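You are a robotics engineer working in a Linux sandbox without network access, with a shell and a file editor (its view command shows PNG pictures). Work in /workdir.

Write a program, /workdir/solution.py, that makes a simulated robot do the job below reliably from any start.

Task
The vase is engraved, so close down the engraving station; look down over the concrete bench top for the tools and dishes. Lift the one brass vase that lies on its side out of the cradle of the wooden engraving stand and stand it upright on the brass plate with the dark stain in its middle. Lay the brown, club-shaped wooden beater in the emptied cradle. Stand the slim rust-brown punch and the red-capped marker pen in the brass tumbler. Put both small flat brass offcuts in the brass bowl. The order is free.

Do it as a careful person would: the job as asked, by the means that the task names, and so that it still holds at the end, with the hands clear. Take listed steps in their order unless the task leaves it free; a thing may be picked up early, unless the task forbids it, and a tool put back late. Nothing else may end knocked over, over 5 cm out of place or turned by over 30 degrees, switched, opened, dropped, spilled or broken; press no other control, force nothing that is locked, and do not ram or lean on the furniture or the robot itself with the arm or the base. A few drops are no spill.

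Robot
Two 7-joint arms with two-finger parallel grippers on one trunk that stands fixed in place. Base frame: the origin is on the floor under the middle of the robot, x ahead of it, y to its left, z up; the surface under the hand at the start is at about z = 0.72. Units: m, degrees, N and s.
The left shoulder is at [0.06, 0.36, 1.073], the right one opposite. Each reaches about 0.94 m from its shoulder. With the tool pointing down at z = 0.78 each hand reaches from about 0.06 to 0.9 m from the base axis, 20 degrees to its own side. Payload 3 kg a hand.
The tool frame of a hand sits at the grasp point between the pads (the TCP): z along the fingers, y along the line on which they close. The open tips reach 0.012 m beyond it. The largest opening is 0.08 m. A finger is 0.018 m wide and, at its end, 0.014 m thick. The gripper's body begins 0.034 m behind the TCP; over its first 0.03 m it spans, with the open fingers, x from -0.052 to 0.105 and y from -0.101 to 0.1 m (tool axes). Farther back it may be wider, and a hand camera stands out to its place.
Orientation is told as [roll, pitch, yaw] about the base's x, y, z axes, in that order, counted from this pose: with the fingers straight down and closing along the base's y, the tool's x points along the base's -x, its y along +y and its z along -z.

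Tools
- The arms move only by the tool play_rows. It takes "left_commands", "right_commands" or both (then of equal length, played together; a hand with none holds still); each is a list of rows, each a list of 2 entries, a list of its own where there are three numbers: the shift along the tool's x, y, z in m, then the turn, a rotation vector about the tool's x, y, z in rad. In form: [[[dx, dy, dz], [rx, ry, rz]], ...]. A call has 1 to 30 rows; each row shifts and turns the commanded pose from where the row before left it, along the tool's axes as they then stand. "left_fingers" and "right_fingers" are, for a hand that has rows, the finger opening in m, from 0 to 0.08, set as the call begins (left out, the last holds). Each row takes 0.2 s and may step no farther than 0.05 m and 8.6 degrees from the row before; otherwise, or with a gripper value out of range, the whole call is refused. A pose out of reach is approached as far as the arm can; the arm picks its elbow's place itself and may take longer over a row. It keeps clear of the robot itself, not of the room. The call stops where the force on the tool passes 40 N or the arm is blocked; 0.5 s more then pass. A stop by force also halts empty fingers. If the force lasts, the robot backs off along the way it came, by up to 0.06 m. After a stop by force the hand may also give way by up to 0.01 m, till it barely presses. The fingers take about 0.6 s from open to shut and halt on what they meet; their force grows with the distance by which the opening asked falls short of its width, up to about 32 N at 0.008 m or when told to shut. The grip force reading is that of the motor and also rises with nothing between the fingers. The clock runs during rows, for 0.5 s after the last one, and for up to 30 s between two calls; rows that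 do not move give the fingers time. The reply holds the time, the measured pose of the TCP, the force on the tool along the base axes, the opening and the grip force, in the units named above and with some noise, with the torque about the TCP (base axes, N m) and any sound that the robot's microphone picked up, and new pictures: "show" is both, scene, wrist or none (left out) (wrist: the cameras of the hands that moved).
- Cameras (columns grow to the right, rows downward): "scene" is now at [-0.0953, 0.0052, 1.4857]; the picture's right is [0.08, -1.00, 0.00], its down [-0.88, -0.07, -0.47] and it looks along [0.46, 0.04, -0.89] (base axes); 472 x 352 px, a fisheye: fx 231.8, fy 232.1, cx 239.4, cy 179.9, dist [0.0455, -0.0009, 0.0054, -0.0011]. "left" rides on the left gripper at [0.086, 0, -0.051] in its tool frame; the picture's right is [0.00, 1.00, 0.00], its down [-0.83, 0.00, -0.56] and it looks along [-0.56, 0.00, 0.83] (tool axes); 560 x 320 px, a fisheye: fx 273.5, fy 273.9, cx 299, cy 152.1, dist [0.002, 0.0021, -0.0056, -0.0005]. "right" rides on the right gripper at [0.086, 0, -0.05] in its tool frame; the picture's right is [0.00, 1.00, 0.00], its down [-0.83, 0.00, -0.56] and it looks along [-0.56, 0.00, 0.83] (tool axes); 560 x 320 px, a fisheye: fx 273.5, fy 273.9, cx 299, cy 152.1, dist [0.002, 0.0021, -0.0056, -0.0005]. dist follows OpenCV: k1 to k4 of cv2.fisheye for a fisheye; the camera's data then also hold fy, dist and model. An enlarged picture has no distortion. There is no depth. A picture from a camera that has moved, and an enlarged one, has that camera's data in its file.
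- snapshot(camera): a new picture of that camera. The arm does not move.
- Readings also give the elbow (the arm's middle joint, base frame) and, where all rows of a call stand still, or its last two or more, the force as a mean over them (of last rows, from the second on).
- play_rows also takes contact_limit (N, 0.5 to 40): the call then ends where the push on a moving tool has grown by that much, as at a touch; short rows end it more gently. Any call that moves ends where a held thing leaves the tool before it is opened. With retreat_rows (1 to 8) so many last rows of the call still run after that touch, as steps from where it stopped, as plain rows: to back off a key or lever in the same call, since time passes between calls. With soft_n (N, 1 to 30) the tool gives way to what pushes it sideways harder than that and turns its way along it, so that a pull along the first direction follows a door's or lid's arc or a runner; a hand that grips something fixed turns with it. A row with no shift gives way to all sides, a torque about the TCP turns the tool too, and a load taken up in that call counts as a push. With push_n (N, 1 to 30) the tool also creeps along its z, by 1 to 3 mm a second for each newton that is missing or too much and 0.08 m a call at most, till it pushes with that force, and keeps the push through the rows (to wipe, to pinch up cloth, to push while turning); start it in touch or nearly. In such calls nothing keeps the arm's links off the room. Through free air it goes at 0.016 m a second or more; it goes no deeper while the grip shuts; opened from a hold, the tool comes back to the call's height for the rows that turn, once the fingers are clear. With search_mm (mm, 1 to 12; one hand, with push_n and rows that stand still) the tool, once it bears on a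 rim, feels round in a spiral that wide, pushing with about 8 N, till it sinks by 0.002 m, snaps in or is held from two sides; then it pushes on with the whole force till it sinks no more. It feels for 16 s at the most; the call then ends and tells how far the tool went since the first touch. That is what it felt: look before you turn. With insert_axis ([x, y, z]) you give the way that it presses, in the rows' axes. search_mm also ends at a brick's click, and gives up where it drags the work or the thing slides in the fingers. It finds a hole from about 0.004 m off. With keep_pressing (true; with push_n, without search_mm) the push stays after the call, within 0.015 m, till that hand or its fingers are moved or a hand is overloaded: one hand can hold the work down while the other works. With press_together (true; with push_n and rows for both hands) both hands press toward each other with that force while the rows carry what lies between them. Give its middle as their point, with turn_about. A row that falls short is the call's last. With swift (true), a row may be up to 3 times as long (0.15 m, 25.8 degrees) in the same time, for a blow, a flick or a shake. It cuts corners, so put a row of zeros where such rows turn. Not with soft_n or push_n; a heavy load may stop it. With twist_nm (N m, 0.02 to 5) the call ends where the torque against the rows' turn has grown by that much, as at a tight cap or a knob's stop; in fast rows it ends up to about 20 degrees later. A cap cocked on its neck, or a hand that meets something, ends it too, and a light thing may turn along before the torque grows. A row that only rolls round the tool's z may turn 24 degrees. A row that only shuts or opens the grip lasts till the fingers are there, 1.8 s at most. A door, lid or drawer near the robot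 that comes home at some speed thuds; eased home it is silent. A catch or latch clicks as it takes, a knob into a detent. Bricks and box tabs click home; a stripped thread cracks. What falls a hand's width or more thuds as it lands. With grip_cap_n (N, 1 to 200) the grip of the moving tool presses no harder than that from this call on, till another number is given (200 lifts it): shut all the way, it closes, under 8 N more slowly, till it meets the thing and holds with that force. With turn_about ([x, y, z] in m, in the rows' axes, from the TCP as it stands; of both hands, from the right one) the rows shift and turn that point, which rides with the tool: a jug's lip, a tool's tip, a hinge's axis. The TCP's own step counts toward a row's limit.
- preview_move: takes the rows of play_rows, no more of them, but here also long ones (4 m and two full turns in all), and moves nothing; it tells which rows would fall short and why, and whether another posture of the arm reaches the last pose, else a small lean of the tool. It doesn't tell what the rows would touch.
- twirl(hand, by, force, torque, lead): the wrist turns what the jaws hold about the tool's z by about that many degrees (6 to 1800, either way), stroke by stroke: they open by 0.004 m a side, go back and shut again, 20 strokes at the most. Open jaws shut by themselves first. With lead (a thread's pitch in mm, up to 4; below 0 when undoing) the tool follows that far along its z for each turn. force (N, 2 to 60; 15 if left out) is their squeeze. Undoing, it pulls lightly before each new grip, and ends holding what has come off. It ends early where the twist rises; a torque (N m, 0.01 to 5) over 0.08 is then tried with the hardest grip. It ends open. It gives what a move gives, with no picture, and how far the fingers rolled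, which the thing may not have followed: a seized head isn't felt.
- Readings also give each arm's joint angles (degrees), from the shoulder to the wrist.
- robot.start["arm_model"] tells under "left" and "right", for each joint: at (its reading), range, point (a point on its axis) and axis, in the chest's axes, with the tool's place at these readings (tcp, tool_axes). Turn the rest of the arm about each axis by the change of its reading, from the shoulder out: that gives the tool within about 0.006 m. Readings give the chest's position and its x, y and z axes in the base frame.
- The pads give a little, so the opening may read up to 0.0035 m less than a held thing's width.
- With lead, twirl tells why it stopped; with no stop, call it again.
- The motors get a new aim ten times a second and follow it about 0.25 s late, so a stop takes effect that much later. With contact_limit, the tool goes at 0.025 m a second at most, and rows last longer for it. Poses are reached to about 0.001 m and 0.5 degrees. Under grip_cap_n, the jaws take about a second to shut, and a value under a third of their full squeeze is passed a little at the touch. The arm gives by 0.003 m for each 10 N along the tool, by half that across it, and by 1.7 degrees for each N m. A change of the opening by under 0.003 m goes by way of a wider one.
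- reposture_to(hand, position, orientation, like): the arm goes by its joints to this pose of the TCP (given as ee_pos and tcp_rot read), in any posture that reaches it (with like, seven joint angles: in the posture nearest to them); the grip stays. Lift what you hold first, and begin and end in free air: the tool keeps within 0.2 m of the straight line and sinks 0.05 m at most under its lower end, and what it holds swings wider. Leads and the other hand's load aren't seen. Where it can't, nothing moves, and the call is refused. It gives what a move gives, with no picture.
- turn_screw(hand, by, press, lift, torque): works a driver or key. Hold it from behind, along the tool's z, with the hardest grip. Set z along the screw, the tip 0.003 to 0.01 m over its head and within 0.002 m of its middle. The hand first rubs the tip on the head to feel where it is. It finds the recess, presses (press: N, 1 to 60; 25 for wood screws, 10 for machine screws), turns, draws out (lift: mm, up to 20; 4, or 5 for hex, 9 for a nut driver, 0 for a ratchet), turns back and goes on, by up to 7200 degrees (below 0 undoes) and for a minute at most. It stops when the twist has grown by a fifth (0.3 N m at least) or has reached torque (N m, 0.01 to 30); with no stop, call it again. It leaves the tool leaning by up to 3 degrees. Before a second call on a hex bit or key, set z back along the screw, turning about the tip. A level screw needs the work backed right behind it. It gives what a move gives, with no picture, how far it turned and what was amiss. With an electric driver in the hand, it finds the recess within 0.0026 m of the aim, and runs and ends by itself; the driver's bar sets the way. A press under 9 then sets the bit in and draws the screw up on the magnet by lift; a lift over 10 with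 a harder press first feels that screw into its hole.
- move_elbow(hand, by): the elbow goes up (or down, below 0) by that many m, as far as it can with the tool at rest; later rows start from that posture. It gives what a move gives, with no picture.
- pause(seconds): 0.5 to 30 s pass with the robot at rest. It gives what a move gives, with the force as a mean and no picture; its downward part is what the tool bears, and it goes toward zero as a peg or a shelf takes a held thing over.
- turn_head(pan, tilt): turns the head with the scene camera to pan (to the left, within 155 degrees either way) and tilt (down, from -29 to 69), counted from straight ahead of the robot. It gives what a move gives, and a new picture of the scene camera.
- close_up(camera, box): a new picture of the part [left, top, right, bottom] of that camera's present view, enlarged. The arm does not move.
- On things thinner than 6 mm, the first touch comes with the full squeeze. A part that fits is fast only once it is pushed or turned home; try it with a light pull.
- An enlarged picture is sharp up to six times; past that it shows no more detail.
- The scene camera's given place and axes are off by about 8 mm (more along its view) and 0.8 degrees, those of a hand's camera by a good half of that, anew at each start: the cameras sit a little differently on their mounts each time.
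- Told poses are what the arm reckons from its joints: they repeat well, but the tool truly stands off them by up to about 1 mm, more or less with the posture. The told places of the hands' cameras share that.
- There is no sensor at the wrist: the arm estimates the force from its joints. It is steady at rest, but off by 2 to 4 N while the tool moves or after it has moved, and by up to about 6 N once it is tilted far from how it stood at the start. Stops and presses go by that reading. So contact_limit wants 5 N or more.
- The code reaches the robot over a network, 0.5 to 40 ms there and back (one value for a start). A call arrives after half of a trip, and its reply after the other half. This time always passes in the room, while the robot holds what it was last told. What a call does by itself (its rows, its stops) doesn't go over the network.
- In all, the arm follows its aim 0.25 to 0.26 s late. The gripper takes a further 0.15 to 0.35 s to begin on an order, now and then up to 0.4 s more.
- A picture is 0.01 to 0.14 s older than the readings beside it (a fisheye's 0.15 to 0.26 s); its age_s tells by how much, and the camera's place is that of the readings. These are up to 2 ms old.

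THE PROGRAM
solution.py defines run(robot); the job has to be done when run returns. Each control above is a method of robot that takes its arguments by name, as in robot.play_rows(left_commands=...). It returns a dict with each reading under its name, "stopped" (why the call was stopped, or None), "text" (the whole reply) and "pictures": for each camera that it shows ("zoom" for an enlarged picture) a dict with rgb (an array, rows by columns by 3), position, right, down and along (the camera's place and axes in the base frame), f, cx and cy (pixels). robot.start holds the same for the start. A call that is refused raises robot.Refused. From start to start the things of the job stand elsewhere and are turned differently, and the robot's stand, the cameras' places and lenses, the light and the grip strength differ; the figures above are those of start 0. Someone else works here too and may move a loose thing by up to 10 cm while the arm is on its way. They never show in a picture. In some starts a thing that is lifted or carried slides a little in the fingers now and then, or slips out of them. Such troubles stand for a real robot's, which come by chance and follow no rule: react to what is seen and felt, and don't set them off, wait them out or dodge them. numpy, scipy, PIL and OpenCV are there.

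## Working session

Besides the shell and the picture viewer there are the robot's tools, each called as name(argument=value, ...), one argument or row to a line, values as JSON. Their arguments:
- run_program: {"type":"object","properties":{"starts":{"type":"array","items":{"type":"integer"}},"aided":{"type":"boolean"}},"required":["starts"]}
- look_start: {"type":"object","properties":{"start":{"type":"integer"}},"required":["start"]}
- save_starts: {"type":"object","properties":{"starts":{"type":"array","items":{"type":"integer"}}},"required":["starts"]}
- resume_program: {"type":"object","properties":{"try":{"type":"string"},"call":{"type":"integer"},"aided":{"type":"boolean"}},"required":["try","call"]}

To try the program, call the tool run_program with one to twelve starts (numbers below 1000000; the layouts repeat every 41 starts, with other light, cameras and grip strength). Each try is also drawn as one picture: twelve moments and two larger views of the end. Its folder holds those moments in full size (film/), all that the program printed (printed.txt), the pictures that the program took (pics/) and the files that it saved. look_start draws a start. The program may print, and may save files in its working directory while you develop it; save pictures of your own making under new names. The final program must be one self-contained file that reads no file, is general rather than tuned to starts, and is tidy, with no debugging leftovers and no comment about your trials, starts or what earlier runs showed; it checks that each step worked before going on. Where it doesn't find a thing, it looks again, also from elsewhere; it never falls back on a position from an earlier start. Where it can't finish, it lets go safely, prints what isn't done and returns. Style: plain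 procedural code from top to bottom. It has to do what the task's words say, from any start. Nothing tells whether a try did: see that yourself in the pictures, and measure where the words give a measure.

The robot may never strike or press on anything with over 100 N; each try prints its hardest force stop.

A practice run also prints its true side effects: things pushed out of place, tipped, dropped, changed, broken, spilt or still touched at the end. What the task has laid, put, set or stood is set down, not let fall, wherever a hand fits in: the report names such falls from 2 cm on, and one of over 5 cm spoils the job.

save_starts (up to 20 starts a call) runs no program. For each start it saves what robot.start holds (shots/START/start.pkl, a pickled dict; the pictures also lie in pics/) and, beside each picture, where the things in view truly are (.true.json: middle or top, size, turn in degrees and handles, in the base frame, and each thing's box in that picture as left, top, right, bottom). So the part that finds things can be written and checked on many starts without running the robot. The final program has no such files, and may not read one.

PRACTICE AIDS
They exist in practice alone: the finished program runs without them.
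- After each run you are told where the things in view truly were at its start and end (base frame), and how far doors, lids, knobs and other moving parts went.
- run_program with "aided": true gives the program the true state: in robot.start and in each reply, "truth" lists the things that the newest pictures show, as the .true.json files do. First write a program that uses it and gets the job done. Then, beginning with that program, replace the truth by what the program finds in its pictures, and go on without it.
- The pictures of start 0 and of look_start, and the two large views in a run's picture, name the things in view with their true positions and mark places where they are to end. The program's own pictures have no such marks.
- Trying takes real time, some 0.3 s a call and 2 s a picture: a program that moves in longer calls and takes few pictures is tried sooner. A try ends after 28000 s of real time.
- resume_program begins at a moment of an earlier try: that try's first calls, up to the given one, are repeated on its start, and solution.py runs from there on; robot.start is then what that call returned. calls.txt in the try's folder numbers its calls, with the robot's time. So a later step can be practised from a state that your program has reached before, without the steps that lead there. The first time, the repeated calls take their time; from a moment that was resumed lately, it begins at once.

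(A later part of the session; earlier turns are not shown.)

```bash
cd /workdir && cat src/4_find.py src/5_plan.py
```

```text
# ------------------------------------------------------ the things' shapes

def circle(count):
    around = np.linspace(0, 2 * np.pi, count, endpoint=False)
    return np.c_[np.cos(around), np.sin(around)]


def spindle(*sections):
    """A round thing along its x axis, from (x, radius, colour up to the next section) in mm."""
    rings = np.array([np.c_[np.full(24, x), r * circle(24)] for x, r, _ in sections]) / 1000
    return [(rings[i:i + 2], sections[i][2]) for i in range(len(rings) - 1)]


def dish(*sections):
    """A brass dish from (depth under the rim, radius) in mm."""
    rings = np.array([np.c_[r * circle(64), np.full(64, -depth)] for depth, r in sections]) / 1000
    return [(rings[i:i + 2], 'brass') for i in range(len(rings) - 1)]


def strip(length):
    return [(grid([-length / 2, length / 2], [-0.008, 0.008], [-0.006, 0.002]).reshape(2, 4, 3), 'brass')]


# Each thing: its pieces (pairs of rings), the height of its origin over the bench, and after how many degrees it looks the same.
SHAPES = {
    'plate': (dish((0, 99), (3, 99), (20, 76)), 0.020, 0),
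    'bowl': (dish((0, 57), (15, 54), (30, 47), (42, 37), (50, 26)), 0.050, 0),
    'tumbler': (dish((0, 37), (95, 28)), 0.095, 0),
    'pen': (spindle((-67.5, 8.3, 'red'), (-59, 8.3, 'white'), (21, 9, 'red'), (63, 9, 'red'), (67.5, 6, '')),
            0.009, 360),
    'beater': (spindle((-125, 18, 'wood'), (0, 18, 'wood'), (40, 15.5, 'wood'), (118, 14.5, 'wood'), (125, 8, '')),
               0.016, 360),
    'punch': (spindle((-57.5, 5, 'dark'), (25, 5, 'dark'), (49, 2.7, ''), (57.5, 1.5, '')), 0.005, 360),
    'long offcut': (strip(0.055), 0.006, 180),
    'short offcut': (strip(0.045), 0.006, 180),
    'vase': (spindle(*[(x, r, 'brass') for x, r in (
        (-151, 34), (-135, 20), (-115, 15), (-88, 13), (-68, 17), (-48, 14.5), (-30, 16.5), (0, 22.5), (40, 37),
        (65, 41), (88, 37), (118, 25), (140, 33), (151, 37))]), 0.039, 360),
}


# ------------------------------------------------------------ finding things

def ramp(x, low, high):
    return np.clip((x - low) / (high - low), 0, 1)


def colour_map(colour, colours, camera, step):
    """How well each cell fits a colour, judged against the concrete as this camera shows it."""
    relative = colours - concrete[camera]
    light, red, yellow = relative.mean(2), relative[..., 0] - relative[..., 1], relative[..., 1] - relative[..., 2]
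    if colour == 'brass':
        glint = ramp(colours[..., 1], np.log(235), np.log(260))
        return np.maximum(ramp(yellow - np.maximum(red - 0.1, 0), 0.08, 0.24), 0.8 * glint)
    if colour == 'red':
        return ramp(red, 0.4, 0.8)
    if colour == 'wood':
        return ramp(red, 0.04, 0.15) * ramp(yellow - red, 0.2, 0.05) * ramp(red, 0.8, 0.55)
    disc = cv2.getStructuringElement(cv2.MORPH_ELLIPSE, (int(0.014 / step) * 2 + 1,) * 2)
    if colour == 'white':
        return ramp(cv2.morphologyEx(relative[..., 2].copy(), cv2.MORPH_TOPHAT, disc), 0.15, 0.45)
    return ramp(cv2.morphologyEx(light, cv2.MORPH_BLACKHAT, disc), 0.3, 0.7) * ramp(yellow, 0.4, 0.2)


def edge_field(image):
    """Edges as complex numbers: the squared gradient, so that their sign does not matter."""
    gradient = cv2.Sobel(image, cv2.CV_32F, 1, 0, scale=1 / 8) + 1j * cv2.Sobel(image, cv2.CV_32F, 0, 1, scale=1 / 8)
    return (np.atleast_3d(gradient) ** 2).sum(2)


def outline(name, origin, axes, angle, eye, step):
    """Masks of a thing, by colour, as an eye sees it against its own plane; with no eye, from straight above."""
    pieces = [(np.vstack(rings) @ turned('z', angle).T, colour) for rings, colour in SHAPES[name][0]]
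    if eye is not None:
        eye = (eye - origin) @ axes
        pieces = [(eye + (points - eye) * eye[2] / (eye[2] - points[:, 2:]), colour) for points, colour in pieces]
    half = np.ceil((np.abs(np.vstack([points for points, _ in pieces])[:, :2]).max(0) + 0.012) / step).astype(int)
    masks = {}
    for points, colour in pieces:
        mask = masks.setdefault(colour, np.zeros((2 * half[::-1] + 1) * 4, np.uint8))
        corners = np.round(((points[:, :2] / step + half) * 4 + 1.5) * 16).astype(np.int32)
        cv2.fillConvexPoly(mask, cv2.convexHull(corners), 255, shift=4)
    return {colour: cv2.resize(mask, 2 * half + 1, interpolation=cv2.INTER_AREA).astype(np.float32) / 255
            for colour, mask in masks.items()}


def correlate(image, kernel):
    return cv2.filter2D(np.float32(image), -1, np.float32(kernel), borderType=cv2.BORDER_CONSTANT)


def match(name, views, origin, axes, half, step, angles, exact):
    """How well the thing's outline and colours fit the views, for each angle and place on a plane."""
    extent = max(np.abs(rings[..., :2]).max() for rings, _ in SHAPES[name][0])
    border = round((extent + 0.035) / step)
    points = plane_points(origin, axes, [h + border * step for h in half], step)
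    inner = np.s_[border:-border, border:-border]
    total = np.zeros((len(angles),) + points[inner].shape[:2], np.float32)
    shown = np.zeros_like(total)
    for view in views:
        colours, seen = rectify(view, points)
        eye = camera_frame(view)[0]
        if seen[inner].mean() < 0.02 and seen.mean() < 0.1:
            continue
        sharpness = max(0.8, 0.7 * np.linalg.norm(eye - origin) / view['f'] / step)
        smooth = blur(colours, sharpness)
        edges = edge_field(smooth + 1.5 * (smooth - smooth.mean(2, keepdims=True)))
        edges = seen * edges / (np.abs(edges) + (0.07 / sharpness) ** 2)
        maps = {}
        for k, angle in enumerate(angles):
            masks = outline(name, origin, axes, angle, eye if exact else None, step)
            whole = np.minimum(sum(masks.values()), 1)
            rim = edge_field(blur(whole, 0.6))
            rim /= np.sqrt(np.abs(rim)) + 1e-6
            rim /= np.abs(rim).sum()
            around = ramp(blur(whole, 0.004 / step), 0.02, 0.1) * (cv2.dilate(whole, None) < 0.1)
            fit = correlate(edges.real, rim.real) + correlate(edges.imag, rim.imag)
            masks.pop('', None)
            for colour, mask in masks.items():
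                if colour not in maps:
                    maps[colour] = seen * colour_map(colour, colours, view['camera'], step)
                fit += correlate(maps[colour], mask / mask.sum() - around / around.sum()) / len(masks)
            total[k] += fit[inner] / 2
            shown[k] += correlate(seen, np.abs(rim))[inner]
    return total / np.maximum(shown + 0.05, 0.6), points[inner]


def refine(name, views, origin, axes, angle):
    """The best fit close to a rough one, as (score, place, angle)."""
    angles = angle + np.arange(-6.0, 7, 2) if SHAPES[name][2] else np.zeros(1)
    step = 0.0015 if name in ('vase', 'beater', 'plate') else 0.001
    scores, points = match(name, views, origin, axes, (0.012, 0.012), step, angles, True)
    best = np.unravel_index(scores.argmax(), scores.shape)
    shift = np.zeros(3)
    for i, size in enumerate(scores.shape):
        if 0 < best[i] < size - 1:
            shift[i] = crest(*scores[best[:i] + (slice(best[i] - 1, best[i] + 2),) + best[i + 1:]])
    place = points[best[1:]] + step * (shift[2] * axes[:, 0] + shift[1] * axes[:, 1])
    return float(scores[best]), place, angles[best[0]] + 2 * shift[0]


def search(name, views, origin, half, axes=np.eye(3), angles=None, taken=None, tries=3):
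    """The best fit of a thing in a part of a plane; taken tells which places need no look."""
    if angles is None:
        angles = np.arange(0, SHAPES[name][2], 6 if name in ('vase', 'beater') else 10) if SHAPES[name][2] else [0]
    step = 0.004 if name in ('vase', 'beater', 'plate') else 0.0025
    scores, points = match(name, views, origin, axes, half, step, angles, max(half) < 0.2)
    if taken is not None:
        scores[:, taken(points)] = -1
    fits = []
    for _ in range(tries):
        k, row, column = np.unravel_index(scores.argmax(), scores.shape)
        if fits and scores.max() < 0.7 * first:
            break
        first = first if fits else scores.max()
        fits.append(refine(name, views, points[row, column], axes, angles[k]))
        alike = np.abs((np.asarray(angles) - angles[k] + 180) % 360 - 180) < 90
        scores[alike[:, None, None] & (np.linalg.norm(points - points[row, column], axis=2) < 0.03)] = -1
    return max(fits, key=lambda fit: fit[0])


def learn_concrete(views):
    """Note the bench's colour in each camera."""
    points = plane_points(np.array([0.45, 0, BENCH]), np.eye(3), (0.15, 0.4), 0.005)
    for camera in {view['camera'] for view in views}:
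        shown = [rectify(view, points) for view in views if view['camera'] == camera]
        concrete[camera] = np.median(np.vstack([colours[seen] for colours, seen in shown]), 0)


# ------------------------------------------------------------------ planning

# What stays where it is, as boxes: x and y from the cradle's middle along the stand's sides, z from the floor.
FIXTURES = [
    ((-0.228, -0.135, 0.935), (0.24, 0.13, 1.005)),   # the stand's board
    ((-0.165, -0.105, 1.0), (0.22, 0.11, 1.03)),      # its rails
    ((-0.145, -0.095, 0.72), (0.2, 0.09, 0.94)),      # its leg
    ((-0.165, -0.125, 0.72), (0.2, 0.12, 0.755)),     # its foot
    ((-0.47, 0.32, 0.72), (-0.21, 0.44, 0.75)),       # the slipper
    ((-0.39, 0.35, 0.72), (-0.23, 0.44, 0.77)),       # its straps
    ((-0.41, 0.47, 0.72), (0.05, 0.62, 1.09)),        # the finished vases
    ((-0.52, 0.6, 0.72), (0.05, 0.86, 1.13)),
]
CRADLE_SKEW = 13
CELL, ROOM_CORNER, ROOM_CELLS = 0.0125, np.array([-0.35, -1.0, 0.7]), np.array([120, 176, 72])

GOALS = {'long offcut': 'bowl', 'short offcut': 'bowl', 'punch': 'tumbler', 'pen': 'tumbler', 'vase': 'plate',
         'beater': 'cradle'}

# For each thing, in m: the opening to come with, its width in the fingers, how high over it the hand comes and
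# leaves, and how high over its goal.
SIZES = {'long offcut': (0.038, 0.016, 0.1, 0.07), 'short offcut': (0.038, 0.016, 0.1, 0.07),
         'punch': (0.03, 0.01, 0.1, 0.115), 'pen': (0.04, 0.018, 0.1, 0.14),
         'vase': (0.06, 0.033, 0.08, 0.05), 'beater': (0.06, 0.034, 0.1, 0.05)}

# Ways to grip: from where to where along the axis (mm), the least and most lean of the fingers toward +x,
# how far askew they may come, and an extra cost.
OFFCUT_GRIPS = [(-6, 6, -15, 15, 0, 0), (-15, 15, -35, 35, 0, 0.7), (-12, 12, -35, 35, 28, 1.5)]
GRIPS = {'long offcut': OFFCUT_GRIPS, 'short offcut': OFFCUT_GRIPS,
         'punch': [(-49, -45, 15, 30, 0, 0), (-50, -42, 5, 42, 0, 0.7)],
         'pen': [(-56, -48, 15, 35, 0, 0), (48, 54, -35, -15, 0, 0),
                 (-58, -44, 5, 45, 0, 0.7), (44, 56, -45, -5, 0, 0.7)],
         'vase': [(-42, -42, 28, 28, 0, 0)],
         'beater': [(-35, 15, -28, 28, 0, 0), (-65, 45, -30, 30, 0, 1)]}
SHIFT_GRIPS = {'punch': [(-25, 15, -20, 20, 0, 0), (-50, 26, -42, 42, 0, 1)],
               'pen': [(-25, 25, -20, 20, 0, 0), (-58, 56, -45, 45, 0, 1)],
               'beater': [(-35, 15, -28, 28, 0, 0), (-100, 80, -35, 35, 0, 2)]}
VASE_SAG = np.array([0.003, 0.007, -3.5])
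NO_WAY = 20


def rings_of(name):
    """A thing's surface as rings of points, a few millimetres apart."""
    return np.vstack([np.linspace(a, b, int(np.linalg.norm(a[0] - b[0]) / 0.005) + 2) for (a, b), _ in SHAPES[name][0]])


def heading(axes):
    return np.degrees(np.arctan2(axes[1, 0], axes[0, 0]))


def surroundings(hand, but=None):
    """The surfaces of all that this arm has to keep clear of: a search tree and a coarse map of distances."""
    stand = turned('z', heading(things['cradle'][1]) - CRADLE_SKEW)
    clouds = [box_points(*box, 0.012) @ stand.T + things['cradle'][0] * [1, 1, 0] for box in FIXTURES]
    clouds += [np.vstack(rings_of(name)) @ axes.T + centre
               for name, (centre, axes) in things.items() if name in SHAPES and name != but]
    head = np.c_[grid([-0.12], [0], np.arange(0.8, 1.55, 0.07)), np.full(11, 0.08)]
    balls = np.vstack([head, column_balls(hand)] + [body_balls(other) for other in SIDE if other != hand])
    shell = unit(box_points([-1, -1, -1], [1, 1, 1], 0.7))
    cloud = np.vstack(clouds + list(balls[:, None, :3] + balls[:, None, 3:] * shell))
    empty = np.ones(ROOM_CELLS, bool)
    empty[cells_of(cloud)] = False
    return cKDTree(cloud, balanced_tree=False, compact_nodes=False), distance_transform_edt(empty, CELL)


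def cells_of(points):
    return tuple(np.moveaxis(np.clip(((points - ROOM_CORNER) / CELL).astype(int), 0, ROOM_CELLS - 1), -1, 0))


def strain(share):
    """The cost of having only this share of the room that is wanted."""
    return 1 / np.clip(share, 0.04, 1) - 1 + 20 * np.maximum(0.04 - share, 0)


def crowding(room, balls, tcp):
    """The cost of sets of balls for coming near to anything; the farther from the TCP, the more room they want."""
    reach = np.linalg.norm(balls[..., :3] - tcp[..., None, :], axis=-1)
    wanted = np.minimum(0.006 + 0.18 * reach, 0.04)
    tree, coarse = room
    gap = coarse[cells_of(balls[..., :3])]
    near = gap - balls[..., 3] < np.minimum(wanted, 0.02) + CELL
    gap[near] = tree.query(balls[near][:, :3])[0]
    gap = np.minimum(gap, np.where(reach < 0.05, 1, balls[..., 2] - BENCH)) - balls[..., 3]
    return strain((gap / wanted).min(-1))


def hand_cost(room, p, R, opening):
    return crowding(room, placed(hand_balls(opening), p, R), p)


def arm_cost(room, hand, q):
    """The cost of postures for coming near a joint's limit or the full stretch, and for crowding the links."""
    low, high = arms[hand]['range'].T
    limits = strain(np.minimum(np.minimum(q - low, high - q).min(-1) / 22, (q[..., 3] - 29) / 16))
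    rows = q.reshape(-1, 7)
    return limits + crowding(room, link_balls(hand, rows)[:, 2:], forward(hand, rows)[0]).reshape(q.shape[:-1])


def held(holds, p, R):
    """Centre and axes of a thing in the hand. A hold is its centre's x and z and its pitch, in the tool's frame."""
    return p + holds[..., :1] * R[..., 0] + holds[..., 1:2] * R[..., 2], R @ tool_axes(0, holds[..., 2] + 90)


def load_cost(room, name, hold, p, R):
    """The cost of a held thing for crowding, for being high or past the bench's edge, and for swinging over."""
    rings = rings_of(name)[::3]
    middles = rings.mean(1)
    centre, axes = held(hold, p, R)
    cost = crowding(room, placed(np.c_[middles, np.linalg.norm(rings[:, 0] - middles, axis=1)], centre, axes), p)
    cost += 4 * (centre[..., 2] - BENCH) + 30 * np.maximum(things['cradle'][0][0] - 0.53 - centre[..., 0], 0)
    if name == 'vase':
        pitch = np.degrees(np.arctan2(R[..., 2, 0], -R[..., 2, 2]))
        cost += np.maximum(np.abs(pitch + 15) - 52, 0) / 3
    return cost


def cheapest(count, cost, *arrays):
    """The rows of least cost, of the cost and of each array."""
    order = np.argsort(cost, kind='stable')[:count]
    return [array[order] for array in (cost, *arrays)]


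def raised(poses, height):
    return poses + np.multiply.outer(height, [0, 0, 1, 0, 0])


def backed(poses, distance):
    """Poses drawn back along the fingers."""
    return np.concatenate([poses[..., :3] - distance * frames(poses)[1][..., 2], poses[..., 3:]], -1)


def grip_poses(name, grips):
    """Poses and holds for grips of a lying thing: place along it, lean, skew, and the camera's side (1 for +x)."""
    along, lean, skew, side = grips.T
    centre, axes = things[name]
    p = centre + np.multiply.outer(along, axes[:, 0])
    tips = 0.012 * np.cos(np.radians(lean)) + 0.009 * np.abs(np.sin(np.radians(lean)))
    p[:, 2] = np.maximum(p[:, 2] + 0.004, centre[2] - SHAPES[name][1] + 0.0012 + tips)
    poses = np.c_[p, heading(axes) + 90 * (1 + side), side * lean]
    offset = np.einsum('ni,nij->nj', centre - p, frames(poses)[1])
    poses[:, 3] += skew
    return poses, np.c_[offset[:, ::2], side * (90 - lean)]


def goal_poses(name, spot, holds, draws):
    """Poses that set a held thing down on a spot or else at its goal. Draws, from -1 to 1, settle what is free."""
    goal = GOALS[name]
    centre, axes = spot or things[goal]
    floor = centre * [1, 1, 0] + BENCH * UP
    yaw, end = 180 * draws[:, 0], np.zeros(len(draws))
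    ahead = np.c_[np.cos(np.radians(yaw)), np.sin(np.radians(yaw)), end]
    level = wrap(90 - holds[:, 2], 180)
    if spot:
        yaw, pitch, point = heading(axes) + 180 * (holds[:, 2] > 0), level, centre + 0.001 * UP
    elif goal == 'cradle':
        yaw, pitch = heading(axes) + 180 * (yaw > 0), level - np.sign(yaw) * (8 + 3 * draws[:, 1])
        point = floor + 0.342 * UP - 0.025 * np.abs(draws[:, 2:]) * axes[:, 0]
    elif goal == 'bowl':
        pitch = level + 25 * draws[:, 1]
        pile = 0.008 * sum(GOALS[other] == goal for other in done)
        point = floor + (0.016 + np.maximum(pile + 0.008 * np.abs(draws[:, 1:2]), 0.012 * np.abs(draws[:, 2:]))) * UP
    else:
        sense = np.sign(holds[:, 0] * np.sin(np.radians(holds[:, 2])) + holds[:, 1] * np.cos(np.radians(holds[:, 2])))
        end = sense * SHAPES[name][0][-1][0][1, 0, 0]
        pitch, point = wrap(90 * (1 - sense) - holds[:, 2]), floor + (0.004 if goal == 'plate' else 0.008) * UP
        other = {'pen': 'punch', 'punch': 'pen'}.get(name)
        if other in done:
            aside = unit((centre - things[other][0]) * [1, 1, 0])
            pitch, point = pitch + 7 * ahead @ aside, point + 0.012 * aside
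        elif other:
            pitch, point = pitch - 13 * np.sign(pitch), point - 0.004 * np.sign(pitch)[:, None] * ahead
    poses = np.c_[np.zeros((len(draws), 3)), yaw, pitch]
    middle, axes = held(holds, *frames(poses))
    poses[:, :3] = point - middle - end[:, None] * axes[..., 0]
    return poses


def approaches(room, hand, paths, opening, cost, count):
    """Postures from which rows can follow paths of poses: the costs, postures and row numbers of the best."""
    cost = cost + hand_cost(room, *frames(paths), opening).max(1)
    cost, index = cheapest(len(cost) * 2 // 3, cost, np.arange(len(cost)))
    q, miss = solve(hand, paths[index, 0])
    course, worst = follow(hand, q, paths[index, 1:])
    cost += 3000 * np.maximum(miss, worst) + arm_cost(room, hand, np.concatenate([q[:, None], course], 1)).max(1)
    cost += strain(25 / np.abs(course[:, -1] - q).max(1).clip(1))
    return cheapest(count, cost, q, index)


def distance(q, other):
    """The cost of the way between postures."""
    return np.abs(q - other) @ [0.004, 0.006, 0.004, 0.004, 0.003, 0.003, 0.002]


def plan_route(room, hand, start, end, opening, load=None):
    """A course of postures from start to end, and its cost; a load is (name, hold)."""
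    steps = np.linspace(0, 1, 41)
    shares = np.array([np.interp(steps, [0, 0.2, 0.5, 0.8, 1], row) for row in np.eye(5)[1:4]])
    bends = np.zeros((1, 3, 7))
    for spread in (20, 20, 15, 15, 10, 10, 6, 6, 4, 0):
        courses = np.linspace(start, end, len(steps)) + shares.T @ bends
        rows = courses.reshape(-1, 7)
        if load and load[0] in ('vase', 'beater'):
            rows = levelled(hand, rows)
        p, R, _, _ = forward(hand, rows)
        costs = [arm_cost(room, hand, rows), hand_cost(room, p, R, opening)]
        costs += [load_cost(room, *load, p, R)] if load else []
        costs, courses = np.reshape(costs, (len(costs), len(bends), -1)), rows.reshape(courses.shape)
        excess = (costs.max(2) - costs[:, :, [0, -1]].max(2)).sum(0)
        cost = excess + 0.2 * costs.mean(2).sum(0) + distance(courses[:, 1:], courses[:, :-1]).sum(1)
        cost += strain(12 / np.abs(np.diff(courses, axis=1)).max((1, 2)).clip(1))
        cost, excess, bends, courses = cheapest(6, cost, excess, bends, courses)
        if excess[0] < 0.4 or not spread:
            return cost[0], courses[0]
        kept = len(bends)
        bends = bends[np.arange(120) % kept]
        noise = dice.normal(size=(120, 4, 7)) * dice.uniform(0, spread, (120, 1, 1))
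        bends[kept:] += (noise[:, :3] * 0.6 + noise[:, 3:])[kept:]


def plan_goal(room, hand, name, spot, cost, q, holds):
    """The best way to set a thing down from any of some postures: (cost, which posture, draws, course)."""
    _, width, _, drop = SIZES[name]
    which, draws = np.arange(2400) % len(q), dice.uniform(-1, 1, (2400, 3))
    poses = goal_poses(name, spot, holds[which], draws)
    paths = np.stack([raised(poses, drop), raised(poses, drop / 2), poses, backed(poses, 0.07)], 1)
    cost = cost[which] + 0.4 * np.abs(draws[:, 1:]).sum(1) * (GOALS[name] in ('bowl', 'cradle'))
    cost, ends, index = approaches(room, hand, paths, width + 0.014, cost, 300)
    plans = []
    for _, total, end, i in zip(*cheapest(4, cost + 1.5 * distance(q[which[index]], ends), cost, ends, index)):
        if total + 2 > min([plan[0] for plan in plans] + [NO_WAY]):
            continue
        way, course = plan_route(room, hand, q[which[i]], end, width, (name, holds[which[i]]))
        plans.append((total + way, which[i], draws[i], course))
    return min(plans, key=lambda plan: plan[0], default=(np.inf, 0, None, None))


def plan_job(name, spot=None):
    """The best way to take a thing so that it can be set down on the spot or else at its goal."""
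    opening, _, rise, _ = SIZES[name]
    ways = SHIFT_GRIPS.get(name, GRIPS[name]) if spot else GRIPS[name]
    ways = np.array(ways, float)[np.arange(1800) % len(ways)].T
    side = np.ones(1800) if name == 'vase' else dice.choice([-1.0, 1.0], 1800)
    grips = np.c_[dice.uniform(*ways[:2]) / 1000, dice.uniform(*ways[2:4]), dice.uniform(-ways[4], ways[4]), side]
    poses, holds = grip_poses(name, grips)
    paths = np.stack([raised(poses, rise), raised(poses, rise / 2), poses], 1)
    plan = dict(cost=np.inf)
    for hand in SIDE:
        room = surroundings(hand, but=name)
        cost = ways[5] + NO_WAY * (name == 'beater') * (poses[:, 4] < -18)
        cost, q, index = approaches(room, hand, paths, opening, cost, 1200)
        usable = cost < min(cost[0] + 6, NO_WAY)
        if usable.any():
            total, best, _, _ = plan_goal(room, hand, name, spot, cost[usable], q[usable], holds[index[usable]])
            if total < plan['cost']:
                plan = dict(cost=total, name=name, spot=spot, hand=hand, posture=q[best], grip=grips[index[best]])
    return plan


def cheaper(plan, other):
    return other if other['cost'] < plan['cost'] else plan


def free_spots(name):
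    """Some places on the bench, near a thing and clear of all else, where it could lie."""
    coarse = surroundings('left', but=name)[1]
    places = things['cradle'][0] * [1, 1, 0] + dice.uniform([-0.53, -0.45, 0], [-0.22, 0.24, 0], (1500, 3))
    places[:, 2] = BENCH + SHAPES[name][1]
    axes = turned('z', dice.uniform(-180, 180, (1500, 1)))
    ends = places[:, None] + np.linspace(-1, 1, 5)[:, None] * axes[:, None, :, 0] * rings_of(name)[-1, 0, 0]
    cost = strain(coarse[cells_of(ends)].min(1) / 0.06) + strain(coarse[cells_of(ends + 0.1 * UP)].min(1) / 0.14)
    cost += 2 * np.linalg.norm(places - things[name][0], axis=1) + np.abs(places[:, 1]) + dice.uniform(0, 0.7, 1500)
    cost += 30 * np.maximum(things['cradle'][0][0] - 0.55 - ends[..., 0].min(1), 0)
    return list(zip(*cheapest(10, cost, places, axes)[1:]))


def plan_shift(name):
    """The best way to lay a thing on a free spot from which its goal can be reached, costed with that second move."""
    lying, best = things[name], dict(cost=np.inf)
    for tried, spot in enumerate(free_spots(name)):
        things[name] = spot
        onward = plan_job(name)['cost']
        things[name] = lying
        if onward < min(NO_WAY, best['cost']):
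            plan = plan_job(name, spot)
            best = cheaper(best, dict(plan, cost=plan['cost'] + onward - 1))
        if best['cost'] < 4 + tried:
            break
    return best


def choose(names):
    """The next move: the first easy one in the order given, or else the least hard."""
    best = dict(cost=np.inf)
    for name in names:
        best = cheaper(best, plan_job(name))
        if best['cost'] > 6.5:
            best = cheaper(best, plan_shift(name))
        if best['cost'] < 9:
            break
    return best
```

```bash
cd /workdir && cat src/6_move.py src/7_look.py src/8_job.py dev/truth1.py
```

```text
# -------------------------------------------------------------------- moving

def call(control, **arguments):
    """Use one of the robot's controls and keep its readings."""
    reply = control(**arguments)
    now.update(reply)
    return reply


def over(target, height):
    return target[0] + height * UP, target[1]


def behind(target, distance):
    return target[0] - distance * target[1][:, 2], target[1]


def rows_to(hand, target, count):
    """So many equal rows from where the tool is to a target, which is a place and axes."""
    (p, R), (goal, goal_axes) = pose(hand), target
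    turn = Rotation.from_matrix(R.T @ goal_axes).as_rotvec() / count
    return [[((goal - p) @ R @ Rotation.from_rotvec(i * turn).as_matrix() / count).tolist(), turn.tolist()]
            for i in range(count)]


def apart(hand, target):
    """How far the tool is from a pose, in metres and degrees."""
    (p, R), (goal, goal_axes) = pose(hand), target
    return np.linalg.norm(goal - p), np.degrees(Rotation.from_matrix(R.T @ goal_axes).magnitude())


def glide(robot, hand, target, step=0.015, **options):
    """Move straight to a pose; tell why the move was stopped, if it was."""
    way, turn = apart(hand, target)
    rows = rows_to(hand, target, int(max(way / step, turn / 5)) + 1)
    for first in range(0, len(rows), 30):
        if call(robot.play_rows, **{hand + '_commands': rows[first:first + 30]}, **options)['stopped']:
            break
    return now['stopped']


def reach(robot, hand, target, **options):
    """Move straight to a pose through free air."""
    stopped = glide(robot, hand, target, **options)
    if stopped or apart(hand, target)[0] > 0.008:
        raise RuntimeError(stopped or f'the {hand} arm fell short')


def set_fingers(robot, hand, opening, rows=5):
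    call(robot.play_rows, **{hand + '_commands': [[[0, 0, 0], [0, 0, 0]]] * rows, hand + '_fingers': opening})


def travel(robot, hand, course):
    """Take an arm along a course of postures, in hops that are nearly straight for both joints and tool."""
    p, R, _, _ = forward(hand, course)
    first, most = 0, len(course)
    while first < len(course) - 1:
        last = first + 1
        for end in range(first + 2, min(first + most + 1, len(course))):
            line = np.linspace(course[first], course[end], end - first + 1)
            chord = np.linspace(p[first], p[end], end - first + 1)
            if np.abs(line - course[first:end + 1]).max() > 2.5 or np.abs(chord - p[first:end + 1]).max() > 0.04:
                break
            last = end
        orientation = Rotation.from_matrix(R[last] @ tool_axes(0, 0)).as_euler('xyz', degrees=True)
        try:
            call(robot.reposture_to, hand=hand, position=p[last].tolist(), orientation=orientation.tolist(),
                 like=course[last].tolist())
        except robot.Refused:
            if last - first > 2:
                most = (last - first) // 2
                continue
            reach(robot, hand, (p[last], R[last]))
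        if now['stopped'] or np.abs(joints(hand) - course[last]).max() > 20:
            raise RuntimeError(now['stopped'] or f'the {hand} arm left its course')
        first = last


def go_to(robot, hand, posture):
    """Take an empty hand to a posture."""
    if np.abs(joints(hand) - posture).max() < 4:
        return
    room = surroundings(hand)
    for _ in range(3):
        cost, course = plan_route(room, hand, joints(hand), posture, now[hand + '_width'])
        if cost < NO_WAY / 2:
            return travel(robot, hand, course)
    raise RuntimeError(f'no free way for the {hand} arm')


def move_both(robot, left_pose):
    """Take the left hand to a pose high over the bench, and the right hand to its mirror image."""
    targets = {hand: frames(np.multiply(left_pose, [1, side, 1, side, 1])) for hand, side in SIDE.items()}
    count = int(max(np.max(np.divide(apart(hand, targets[hand]), (0.03, 6))) for hand in SIDE)) + 1
    rows = {hand: rows_to(hand, targets[hand], count) + [[[0, 0, 0], [0, 0, 0]]] * 2 for hand in SIDE}
    for first in range(0, count + 2, 30):
        call(robot.play_rows, **{hand + '_commands': rows[hand][first:first + 30] for hand in SIDE})


# ------------------------------------------------------------------- looking

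def note_lens(camera, picture):
    """Keep a camera's data; for a hand's camera, in the frame of its tool."""
    p, R = pose(camera) if camera in SIDE else (np.zeros(3), np.eye(3))
    lenses[camera] = dict(picture, camera=camera, position=(picture['position'] - p) @ R,
                          **{axis: picture[axis] @ R for axis in ('right', 'down', 'along')})


def zoom(robot, camera, box):
    return make_view(call(robot.close_up, camera=camera, box=[int(edge) for edge in box])['pictures']['zoom'], camera)


def look(robot, point, radius, cameras=('scene', 'left', 'right')):
    """Views of what is around a point, from each camera that faces it."""
    call(robot.pause, seconds=0.5)
    views = []
    for camera in cameras:
        lens = lenses[camera]
        p, R = pose(camera) if camera in SIDE else (np.zeros(3), np.eye(3))
        sight = dict(lens, position=p + R @ lens['position'],
                     **{axis: R @ lens[axis] for axis in ('right', 'down', 'along')})
        size = np.array(lens['rgb'].shape[1::-1])
        middle, half = project(sight, point), lens['f'] * radius / np.linalg.norm(point - sight['position'])
        if (middle < -half / 2).any() or (middle > size + half / 2).any():
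            continue
        if half > 130:
            views.append(make_view(call(robot.snapshot, camera=camera)['pictures'][camera], camera))
        else:
            middle = np.clip(middle, half, size - half)
            views.append(zoom(robot, camera, [*(middle - half), *(middle + half)]))
    return views


def first_views(robot):
    """Look down over the bench with both hands, then from both sides and with the head; the hands stay there."""
    move_both(robot, [0.45, 0.3, 1.22, 0, 34])
    above = [zoom(robot, hand, [149, 2, 449, 302]) for hand in SIDE]
    move_both(robot, [0.33, 0.62, 1.25, -72, -3])
    rests.update({hand: joints(hand) for hand in SIDE})
    beside = [zoom(robot, hand, [189, 22, 409, 242]) for hand in SIDE]
    note_lens('scene', call(robot.turn_head, pan=0, tilt=48)['pictures']['scene'])
    return above + [zoom(robot, 'scene', [139, 70, 339, 270])] + beside


# ------------------------------------------------------------------- the job

def gripped(name, hand):
    width = SIZES[name][1]
    return 0.5 * width < now[hand + '_width'] < width + 0.01 and now[hand + '_grip_force'] > 5


def check_grip(name, hand):
    if not gripped(name, hand):
        raise RuntimeError(f'the {name} is not in the fingers')


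def take(robot, plan):
    """Look at a thing from close by, grip it and lift it. Give its hold, or None if the plan no longer fits."""
    name, hand = plan['name'], plan['hand']
    opening, _, rise, _ = SIZES[name]
    cost = hand_cost(surroundings(hand, but=name), *frames(grip_poses(name, plan['grip'][None])[0][0]), opening)
    set_fingers(robot, hand, opening, rows=1)
    go_to(robot, hand, plan['posture'])
    check_around(robot, name)
    poses, holds = grip_poses(name, plan['grip'][None])
    target = frames(poses[0])
    way, turn = apart(hand, over(target, rise))
    if way > 0.02 or turn > 12 or hand_cost(surroundings(hand, but=name), *target, opening) > 2 * cost + 2:
        return None
    reach(robot, hand, over(target, rise * 0.8))
    if not glide(robot, hand, over(target, 0.008), contact_limit=8):
        glide(robot, hand, target, step=0.003, contact_limit=8)
    if apart(hand, target)[0] > 0.006:
        raise RuntimeError(f'the hand did not get down to the {name}')
    set_fingers(robot, hand, 0, rows=6)
    check_grip(name, hand)
    reach(robot, hand, over(target, 0.015), step=0.005)
    reach(robot, hand, over(target, rise))
    check_grip(name, hand)
    return holds[0] + VASE_SAG * (name == 'vase')


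def let_go(robot, name, hand):
    """Open the fingers just enough, and draw back along them."""
    width = SIZES[name][1]
    set_fingers(robot, hand, width + (0.024 if width > 0.03 else 0.011))
    reach(robot, hand, behind(pose(hand), 0.07), step=0.01)


def set_down(robot, name, hand, hold, spot):
    """Carry a thing over its goal, look at both, lower it till it touches and let go. Tell whether that was done.

    The hold is kept up to date in place."""
    _, width, _, drop = SIZES[name]
    room = surroundings(hand, but=name)
    cost, _, draws, course = plan_goal(room, hand, name, spot, np.zeros(1), joints(hand)[None], hold[None])
    if cost > NO_WAY:
        return False
    travel(robot, hand, course)
    check_grip(name, hand)
    hold[:] = check_goal(robot, name, hand, hold, spot)
    target = frames(goal_poses(name, spot, hold[None], draws[None])[0])
    way, turn = apart(hand, over(target, drop))
    if way > 0.03 or turn > 15 or hand_cost(surroundings(hand, but=name), *target, width + 0.014) > NO_WAY:
        return False
    reach(robot, hand, over(target, drop))
    in_bowl = GOALS[name] == 'bowl' and not spot
    if not glide(robot, hand, over(target, 0.012), contact_limit=6):
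        glide(robot, hand, over(target, 0 if in_bowl else -0.015), step=0.0012, contact_limit=5)
    check_grip(name, hand)
    if pose(hand)[0][2] > target[0][2] + 0.02:
        reach(robot, hand, over(target, drop))
        return False
    things[name] = held(hold, *pose(hand))
    if in_bowl:
        things[name][0][2] = BENCH + 0.013
    if not spot:
        done.append(name)
    let_go(robot, name, hand)
    return True


def carry_out(robot, plan):
    """Make one move. A thing that cannot be brought to its goal is laid on a free spot."""
    name, hand = plan['name'], plan['hand']
    for other in SIDE:
        if other != hand:
            go_to(robot, other, rests[other])
    hold = take(robot, plan)
    if hold is None:
        return
    for attempt in range(9):
        try:
            if set_down(robot, name, hand, hold, plan['spot'] if attempt < 5 else free_spots(name)[attempt]):
                return
        except RuntimeError as trouble:
            check_grip(name, hand)
            print(trouble)
    raise RuntimeError(f'there is no way to set the {name} down')


def withdraw(robot, name, hand):
    """After a mishap: lower what is still held till it rests, open the fingers and get clear."""
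    if gripped(name, hand):
        p, R = pose(hand)
        glide(robot, hand, (np.array([p[0], p[1], BENCH]), R), contact_limit=6)
    set_fingers(robot, hand, SIZES[name][0])
    glide(robot, hand, behind(pose(hand), 0.05), contact_limit=10)
    glide(robot, hand, over(pose(hand), np.clip(BENCH + 0.2 - pose(hand)[0][2], 0.01, 0.1)), contact_limit=10)
    if name not in done:
        del things[name]


def run(robot):
    now.update(robot.start)
    read_arms(robot.start)
    for hand in SIDE:
        note_lens(hand, robot.start['pictures'][hand])
    survey(robot, first_views(robot))
    for _ in range(25):
        names = [name for name in GOALS if name not in done and (name != 'beater' or 'vase' in done)]
        plan = choose([name for name in names if name in things])
        if plan['cost'] > NO_WAY:
            break
        try:
            carry_out(robot, plan)
        except RuntimeError as trouble:
            print(trouble)
            withdraw(robot, plan['name'], plan['hand'])
            go_to(robot, plan['hand'], rests[plan['hand']])
            survey_again(robot)
    for hand in SIDE:
        go_to(robot, hand, rests[hand])
    survey_again(robot)


# ---- dev: truth-driven perception + logging
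import pickle, time
KEYS={'unfinished brass vase':'vase','tarnished brass plate':'plate','wooden beater':'beater','marker pen':'pen','brass tumbler':'tumbler','engraving punch':'punch','brass bowl':'bowl','stand cradle':'cradle'}
TRUE={}; LOG=[]; _call=call
def say(*a): print('%.0f'%now['t'],*[np.round(x,3).tolist() if isinstance(x,(np.ndarray,float)) else x for x in a],flush=True)
def call(control,**a):
    try: r=_call(control,**a)
    except Exception as e:
        if 'like' in a: say('REFUSED',str(e),a['hand'],joints(a['hand']).round(),np.round(a['like']),pose(a['hand'])[0],np.array(a['position']))
        raise
    seen={}
    for t in r.get('truth') or []:
        k=KEYS.get(t['name'])
        if t['name']=='brass offcut': k='long offcut' if t['size'][0]>0.05 else 'short offcut'
        if k: seen[k]=t
    TRUE.update(seen)
    LOG.append((control.__name__,a,{k:v for k,v in r.items() if k not in('text','truth')},seen))
    if r['stopped'] and 'as much as was asked' not in r['stopped']: say('STOP',r['stopped'][:120])
    return r
def true_pose(k):
    t=TRUE[k]; c=np.array(t.get('centre',t.get('top')))
    if k in('plate','bowl','tumbler'): c[2]=BENCH+SHAPES[k][1]
    if k.endswith('offcut'): c[2]+=0.002
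    return c,turned('z',t['yaw']+(90 if k in('vase','cradle') else 0))
def mark(*a): LOG.append(('mark',a,dict(things),list(done)))
def use_truth(skip=()):
    for k in TRUE:
        if k not in done and k not in skip:
            new=true_pose(k)
            if k in things and np.linalg.norm(new[0]-things[k][0])>0.01: say('MOVED',k,things[k][0],new[0])
            things[k]=new
def survey(robot,views):
    mark('survey'); look(robot,np.array([0.83,0.18,1.05]),0.3,['scene']); use_truth(); mark('end')
def check_around(robot,name):
    mark('around',name); look(robot,things[name][0],0.2); use_truth(); mark('end')
def check_goal(robot,name,hand,hold,spot):
    c=held(hold,*pose(hand))[0]; mark('goal',name,hand,hold,spot)
    look(robot,(c+(spot or things[GOALS[name]])[0])/2,0.2); use_truth([name]); mark('end')
    p,R=pose(hand); t=TRUE[name]; e=(np.array(t['centre'])-c)@R
    say('hold',name,hand,'err',(e*1000).round(),'tilt',t['tilt'],'w',now[hand+'_width'])
    return hold
_set_down=set_down
def set_down(robot,name,hand,hold,spot):
    if not _set_down(robot,name,hand,hold,spot): say('again',name); return False
    mark('after',name); look(robot,things[name][0],0.2); mark('end'); t=TRUE[name]
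    say('placed',name,'spot' if spot else '','d',((np.array(t['centre'])-things[name][0])*1000).round(),'tilt',t['tilt'])
    if spot: use_truth()
    return True
def survey_again(robot):
    mark('again'); TRUE.clear(); look(robot,np.array([0.55,0,0.75]),0.42); use_truth(); mark('end')
_run=run
def run(robot):
    w=time.time()
    try: _run(robot)
    finally:
        pickle.dump((robot.start,LOG),open('log.pkl','wb')); say('real',time.time()-w,done)
```

```bash
cd /workdir && for f in tools/lib.py tools/data.py tools/cal.py tools/find1.py tools/plan1.py tools/plan3.py tools/calls.py tools/pics.py tools/lay.py; do echo "## $f"; cat $f; done; python3 tools/calls.py runs/013_start27 400 490 tumbler beater
```

```text
## tools/lib.py
import glob, sys
sys.path.insert(0,'/workdir/tools')
for _f in sorted(glob.glob('/workdir/src/*.py')): exec(compile(open(_f).read(),_f,'exec'))
import data, pickle, time, json
from PIL import Image
np.set_printoptions(precision=3,suppress=True,linewidth=200)
## tools/data.py
import pickle, json, glob, numpy as np
STARTS=[12,7,20,24,27,13,15,40,8,34]
def truth(s):
    th={}
    for c in ['scene','left','right']:
        for t in json.load(open(f'/workdir/shots/{s%41}/pics/000_{c}.true.json'))['things']:
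            k={'unfinished brass vase':'vase','tarnished brass plate':'plate','wooden beater':'beater','marker pen':'pen','brass tumbler':'tumbler','engraving punch':'punch','brass bowl':'bowl','stand cradle':'cradle'}.get(t['name'])
            if t['name']=='brass offcut': k='long offcut' if t['size'][0]>0.05 else 'short offcut'
            if k: th[k]=(np.array(t.get('centre',t.get('top'))),t['yaw']+(90 if k in('vase','cradle') else 0))
    return th
def log(s):
    L,model=pickle.load(open(f'/workdir/runs/009_start{s}/data.pkl','rb'))
    return {t:(c,p,r) for t,c,p,r in L},model
## tools/cal.py
exec(open('/workdir/tools/lib.py').read())
def views_of(s):
    L,model=data.log(s)
    st=pickle.load(open(f'/workdir/shots/{s}/start.pkl','rb')); read_arms(st); mounts.clear(); V={}
    for tag,(c,p,r) in L.items():
        now.update(r); V[tag]=make_view(p,'left' if 'left' in tag else 'right' if 'right' in tag else 'scene')
    return V
if __name__=='__main__':
  for s in data.STARTS:
    V=views_of(s); t=time.time()
    n,pairs=calibrate([V[k] for k in ['Azleft','Azright','Bzleft','Bzright','Hz']])
    print(s,n,[len(p[2]) for p in pairs],round(time.time()-t,1),*[np.round(v*1000).astype(int) for v in mounts.values()])
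  ims=[]
  for k in ['Aleft','Bright','H']:
    im=V[k]['rgb'].copy(); im[V[k]['free']==0,2]=255; ims.append(im[:320])
  Image.fromarray(np.hstack(ims)).save('/tmp/a.png')
## tools/find1.py
exec(open('/workdir/tools/cal.py').read().split("if __name__")[0])
names=sys.argv[1].split(',') if len(sys.argv)>1 else ['plate','bowl','tumbler','pen','beater','punch','long offcut','short offcut']
for s in data.STARTS:
    V=views_of(s); T=data.truth(s); Z=[V[k] for k in ['Azleft','Azright','Bzleft','Bzright','Hz']]
    calibrate(Z); learn_concrete(Z); out=[]; t=time.time()
    for n in names:
        sc,p,a=search(n,[V[k] for k in ['Azleft','Azright','Hz']],np.array([0.45,0,BENCH+SHAPES[n][1]]),(0.3,0.72))
        per=SHAPES[n][2]; da=(a-T[n][1]+per/2)%per-per/2 if per else 0
        e=(p-T[n][0])[:2]*1000
        out.append('%s %.2f %4.1f %4.1f %2.0f'%(n[:4],sc,*e,da))
    print(s,' | '.join(out),round(time.time()-t),flush=True)
## tools/plan1.py
exec(open('/workdir/tools/lib.py').read())
L,_=data.log(12)
def setup(s):
    st=pickle.load(open(f'/workdir/shots/{s}/start.pkl','rb')); read_arms(st); now.update(L['H'][2]); things.clear(); done.clear()
    for n,(c,a) in data.truth(s).items():
        c=c.copy()
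        if n in SHAPES and n!='vase': c[2]=BENCH+SHAPES[n][1]
        things[n]=(c,turned('z',a))
def finish(n,plan):
    c,hand,q,g,d=plan
    hold=grip_poses(n,g[None])[1]
    things[n]=held(hold[0],*frames(goal_poses(n,GOALS[n],hold,d[None])[0])); done.append(n)
if __name__=='__main__':
  order=sys.argv[2].split(',') if len(sys.argv)>2 else ['long offcut','short offcut','punch','pen','vase','beater']
  for s in eval(sys.argv[1]):
    setup(s); out=[]; t=time.time()
    for n in order:
        p=plan_job(n,GOALS[n])
        if p[0]>NO_WAY:
            out.append(n[:4]+' NONE')
            if n=='vase': things['vase']=(things['plate'][0]*[1,1,0]+[0,0,0.875],turned('y',90))
            continue
        out.append('%s %.1f %s %3.0f %3.0f %2.0f'%(n[:4],p[0],p[1][0],p[3][0]*1000,p[3][1],p[3][2]))
        finish(n,p)
    print(s,' | '.join(out),round(time.time()-t),flush=True)
## tools/plan3.py
import sys; A=sys.argv[:]; sys.argv=['x','[]']
exec(open('/workdir/tools/plan1.py').read().split("if __name__")[0])
for s in eval(A[1]):
    setup(s); out=[]; t=time.time()
    for k in range(12):
        todo=[n for n in GOALS if n not in done and (n!='beater' or 'vase' in done)]
        if not todo: break
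        m=choose(todo)
        if m['cost']>NO_WAY: out.append('STUCK '+str(todo)); break
        n,g,hand=m['name'],m['grip'],m['hand']
        hold=grip_poses(n,g[None])[1]
        c,_,d,_=plan_goal(surroundings(hand,n),hand,n,m['spot'],np.zeros(1),m['posture'][None],hold)
        if c>NO_WAY: out.append('NOGOAL '+n); break
        things[n]=held(hold[0],*frames(goal_poses(n,m['spot'],hold,d[None])[0]))
        if not m['spot']: done.append(n)
        out.append('%s%s %.1f %s %3.0f %3.0f %2.0f'%(n[:4],'>SPOT' if m['spot'] else '',m['cost'],hand[0],g[0]*1000,g[1],g[2]))
    print(s,' | '.join(out),round(time.time()-t),flush=True)
## tools/calls.py
import pickle,sys,numpy as np
st,L=pickle.load(open(sys.argv[1]+'/log.pkl','rb')); t0,t1=float(sys.argv[2]),float(sys.argv[3]); t=0; hand='left'
for i,e in enumerate(L):
    if e[0]=='mark':
        if t0<=t<=t1 and e[1][0]!='end': print(i,'--',e[1][:2])
        continue
    a,r=e[1],e[2]; t=r.get('t',t)
    hand=a.get('hand') or ('left' if 'left_commands' in a else 'right' if 'right_commands' in a else hand)
    if not t0<=t<=t1: continue
    if 'camera' in a:
        for n in sys.argv[4:]:
            if n in e[3]: print(i,'   ',a['camera'],n,e[3][n]['centre'],e[3][n]['yaw'],e[3][n]['tilt'])
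        continue
    if 'seconds' in a: continue
    k='hop' if 'like' in a else 'rows%d'%len(a.get(hand+'_commands',[]))
    print(i,'%.1f'%t,hand[0],k,np.round(r[hand+'_ee_pos'],3).tolist(),np.round(r[hand+'_tcp_rot']).astype(int).tolist(),'F',np.round(r[hand+'_force']).astype(int).tolist(),'w',r[hand+'_width'],r[hand+'_grip_force'],(r['stopped'] or '')[8:60])
## tools/pics.py
"""pics.py rundir i0 i1 [size] [cols] | pics.py rundir mark[:name] : montage of logged pictures"""
import pickle,sys,numpy as np,cv2
from PIL import Image
st,L=pickle.load(open(sys.argv[1]+'/log.pkl','rb')); ims=[]; cur=None; S=int(sys.argv[3]) if len(sys.argv)>3 else 420; C=int(sys.argv[4]) if len(sys.argv)>4 else 3
want=[w.split(':') for w in sys.argv[2].split(',')]
for i,e in enumerate(L):
    if e[0]=='mark': cur=e[1]; continue
    if cur and any(cur[0]==w[0] and (len(w)<2 or (len(cur)>1 and cur[1]==w[1])) for w in want):
        for p in (e[2].get('pictures') or {}).values():
            im=p['rgb']; f=S/im.shape[0] if im.shape[0]==im.shape[1] else S*1.0/im.shape[0]
            im=cv2.resize(im,None,fx=f,fy=f,interpolation=cv2.INTER_AREA if f<1 else cv2.INTER_CUBIC)
            cv2.putText(im,'%d %s'%(i,' '.join(str(x) for x in cur[:2])),(4,16),0,.5,(255,255,0),1); ims.append(im)
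rows=[np.hstack(ims[i:i+C]) for i in range(0,len(ims),C)]; W=max(r.shape[1] for r in rows)
Image.fromarray(np.vstack([cv2.copyMakeBorder(r,0,0,0,W-r.shape[1],0) for r in rows])).save('/tmp/a.png')
## tools/lay.py
import sys; A=sys.argv[:]; sys.argv=['x','[]']
exec(open('/workdir/tools/plan1.py').read().split("if __name__")[0])
ims=[]
for s in eval(A[1]):
    setup(s); im=np.full((330,620,3),255,np.uint8); c=things['cradle'][0]
    px=lambda P: np.round(np.c_[(0.45-(P[:,1]-c[1]))*570, (-0.08-(P[:,0]-c[0]))*570]).astype(np.int32)
    for lo,hi in FIXTURES: cv2.rectangle(im,*map(tuple,px(np.array([lo,hi])+c).tolist()),(150,150,150),1)
    cv2.line(im,(0,int(.51*570)),(620,int(.51*570)),(0,0,0))
    for n,(p,R) in things.items():
        if n in SHAPES and n!='vase': cv2.fillConvexPoly(im,cv2.convexHull(px(np.vstack(rings_of(n))@R.T+p)),{'pen':(255,0,0),'punch':(0,0,0),'tumbler':(0,0,255),'beater':(140,70,0)}.get(n,(200,180,0)))
    cv2.putText(im,str(s),(540,30),0,1,(0,0,0),2); cv2.rectangle(im,(0,0),(619,329),(0,0,0)); ims.append(im)
while len(ims)%3: ims.append(ims[0]*0)
Image.fromarray(np.vstack([np.hstack(ims[i:i+3]) for i in range(0,len(ims),3)])).save('/tmp/a.png')
296 431.1 l rows1 [0.532, -0.012, 0.96] [0, -59, 90] F [1, 0, -1] w 0.0626 0.1 
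297 433.2 l hop [0.558, 0.149, 1.202] [-6, -24, 98] F [2, 0, -1] w 0.0596 0.1 
298 435.5 l hop [0.578, 0.56, 1.371] [-34, -15, 118] F [2, -2, 0] w 0.0596 0.1 
299 437.2 l hop [0.558, 0.642, 1.28] [-27, -9, 117] F [2, -1, 0] w 0.0596 0.0 
300 439.5 l hop [0.46, 0.588, 0.918] [2, 19, 108] F [1, 1, -1] w 0.0596 0.0 
301 440.4 l hop [0.429, 0.518, 0.853] [7, 27, 106] F [3, 2, -1] w 0.0596 0.1 
302 442.3 l hop [0.478, 0.422, 0.84] [0, 28, 99] F [3, 2, -1] w 0.0596 0.1 
303 -- ('around', 'beater')
305     scene tumbler [0.394, 0.35, 0.768] -94.0 0
305     scene beater [0.492, 0.335, 0.736] -81.0 0
306     left tumbler [0.394, 0.35, 0.768] -94.0 0
306     left beater [0.492, 0.335, 0.736] -81.0 0
307     right tumbler [0.394, 0.35, 0.768] -94.0 0
307     right beater [0.492, 0.335, 0.736] -81.0 0
309 444.4 l rows2 [0.478, 0.422, 0.82] [0, 28, 99] F [1, 1, 0] w 0.0596 0.2 
310 448.6 l rows5 [0.479, 0.422, 0.748] [0, 28, 99] F [2, 2, -2] w 0.0596 0.1 
311 449.7 l rows3 [0.477, 0.422, 0.74] [0, 28, 99] F [2, 0, 0] w 0.0596 0.1 
312 451.8 l rows6 [0.477, 0.422, 0.74] [0, 28, 99] F [1, 2, 2] w 0.0368 44.8 
313 452.9 l rows3 [0.478, 0.422, 0.755] [0, 27, 99] F [2, 1, -4] w 0.0368 45.6 
314 454.7 l rows6 [0.478, 0.423, 0.84] [0, 28, 99] F [2, 1, -5] w 0.0368 44.9 
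315 464.4 l hop [0.332, 0.184, 0.814] [0, 39, 42] F [2, 4, -4] w 0.0368 45.2 
316 465.6 l hop [0.265, 0.164, 0.81] [0, 31, 9] F [2, 4, -3] w 0.0368 45.0 
317 466.9 l hop [0.361, 0.094, 0.877] [0, 7, -25] F [-1, 1, -3] w 0.0368 44.9 
318 468.3 l hop [0.393, -0.058, 0.98] [0, -13, -51] F [2, 1, -3] w 0.0368 45.3 
319 469.3 l hop [0.381, -0.108, 1.019] [0, -19, -57] F [3, 0, -3] w 0.0368 45.2 
320 470.7 l hop [0.261, -0.032, 0.913] [0, 4, -96] F [1, 1, -2] w 0.0368 45.5 
321 472.2 l hop [0.249, -0.036, 0.9] [0, 21, -143] F [3, -1, -3] w 0.0368 45.1 
322 473.0 l hop [0.245, -0.051, 0.909] [0, 21, -149] F [2, 2, -4] w 0.0368 44.9 
323 474.8 l hop [0.346, 0.118, 0.791] [0, 28, -137] F [2, -3, -1] w 0.0368 44.9 
324 -- ('goal', 'beater')
326     scene tumbler [0.397, 0.286, 0.751] -162.0 84
326     scene beater [0.411, 0.177, 0.786] 43.0 0
327     left tumbler [0.397, 0.286, 0.751] -162.0 84
327     left beater [0.411, 0.177, 0.786] 43.0 0
328     right tumbler [0.397, 0.286, 0.751] -162.0 84
328     right beater [0.411, 0.177, 0.786] 43.0 0
330 476.8 l rows1 [0.346, 0.117, 0.791] [0, 28, -137] F [1, -2, -1] w 0.0368 45.0 
331 479.0 l rows3 [0.347, 0.118, 0.759] [0, 28, -137] F [1, -1, -2] w 0.0368 44.4 in row 3 (left hand): the force on the tool changed 
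332 480.9 l rows5 [0.347, 0.118, 0.758] [0, 28, -137] F [1, -1, 0] w 0.058 0.2 
333 483.0 l rows8 [0.322, 0.095, 0.821] [0, 28, -137] F [2, -2, -2] w 0.058 0.0 
334 -- ('after', 'beater')
336     scene tumbler [0.397, 0.286, 0.751] -162.0 84
336     scene beater [0.414, 0.168, 0.736] 54.0 0
337     left tumbler [0.397, 0.286, 0.751] -162.0 84
337     left beater [0.414, 0.168, 0.736] 54.0 0
338     right tumbler [0.397, 0.286, 0.751] -162.0 84
338     right beater [0.414, 0.168, 0.736] 54.0 0
340 488.2 l rows1 [0.322, 0.096, 0.821] [0, 28, -137] F [2, -1, -1] w 0.0598 0.1 
```

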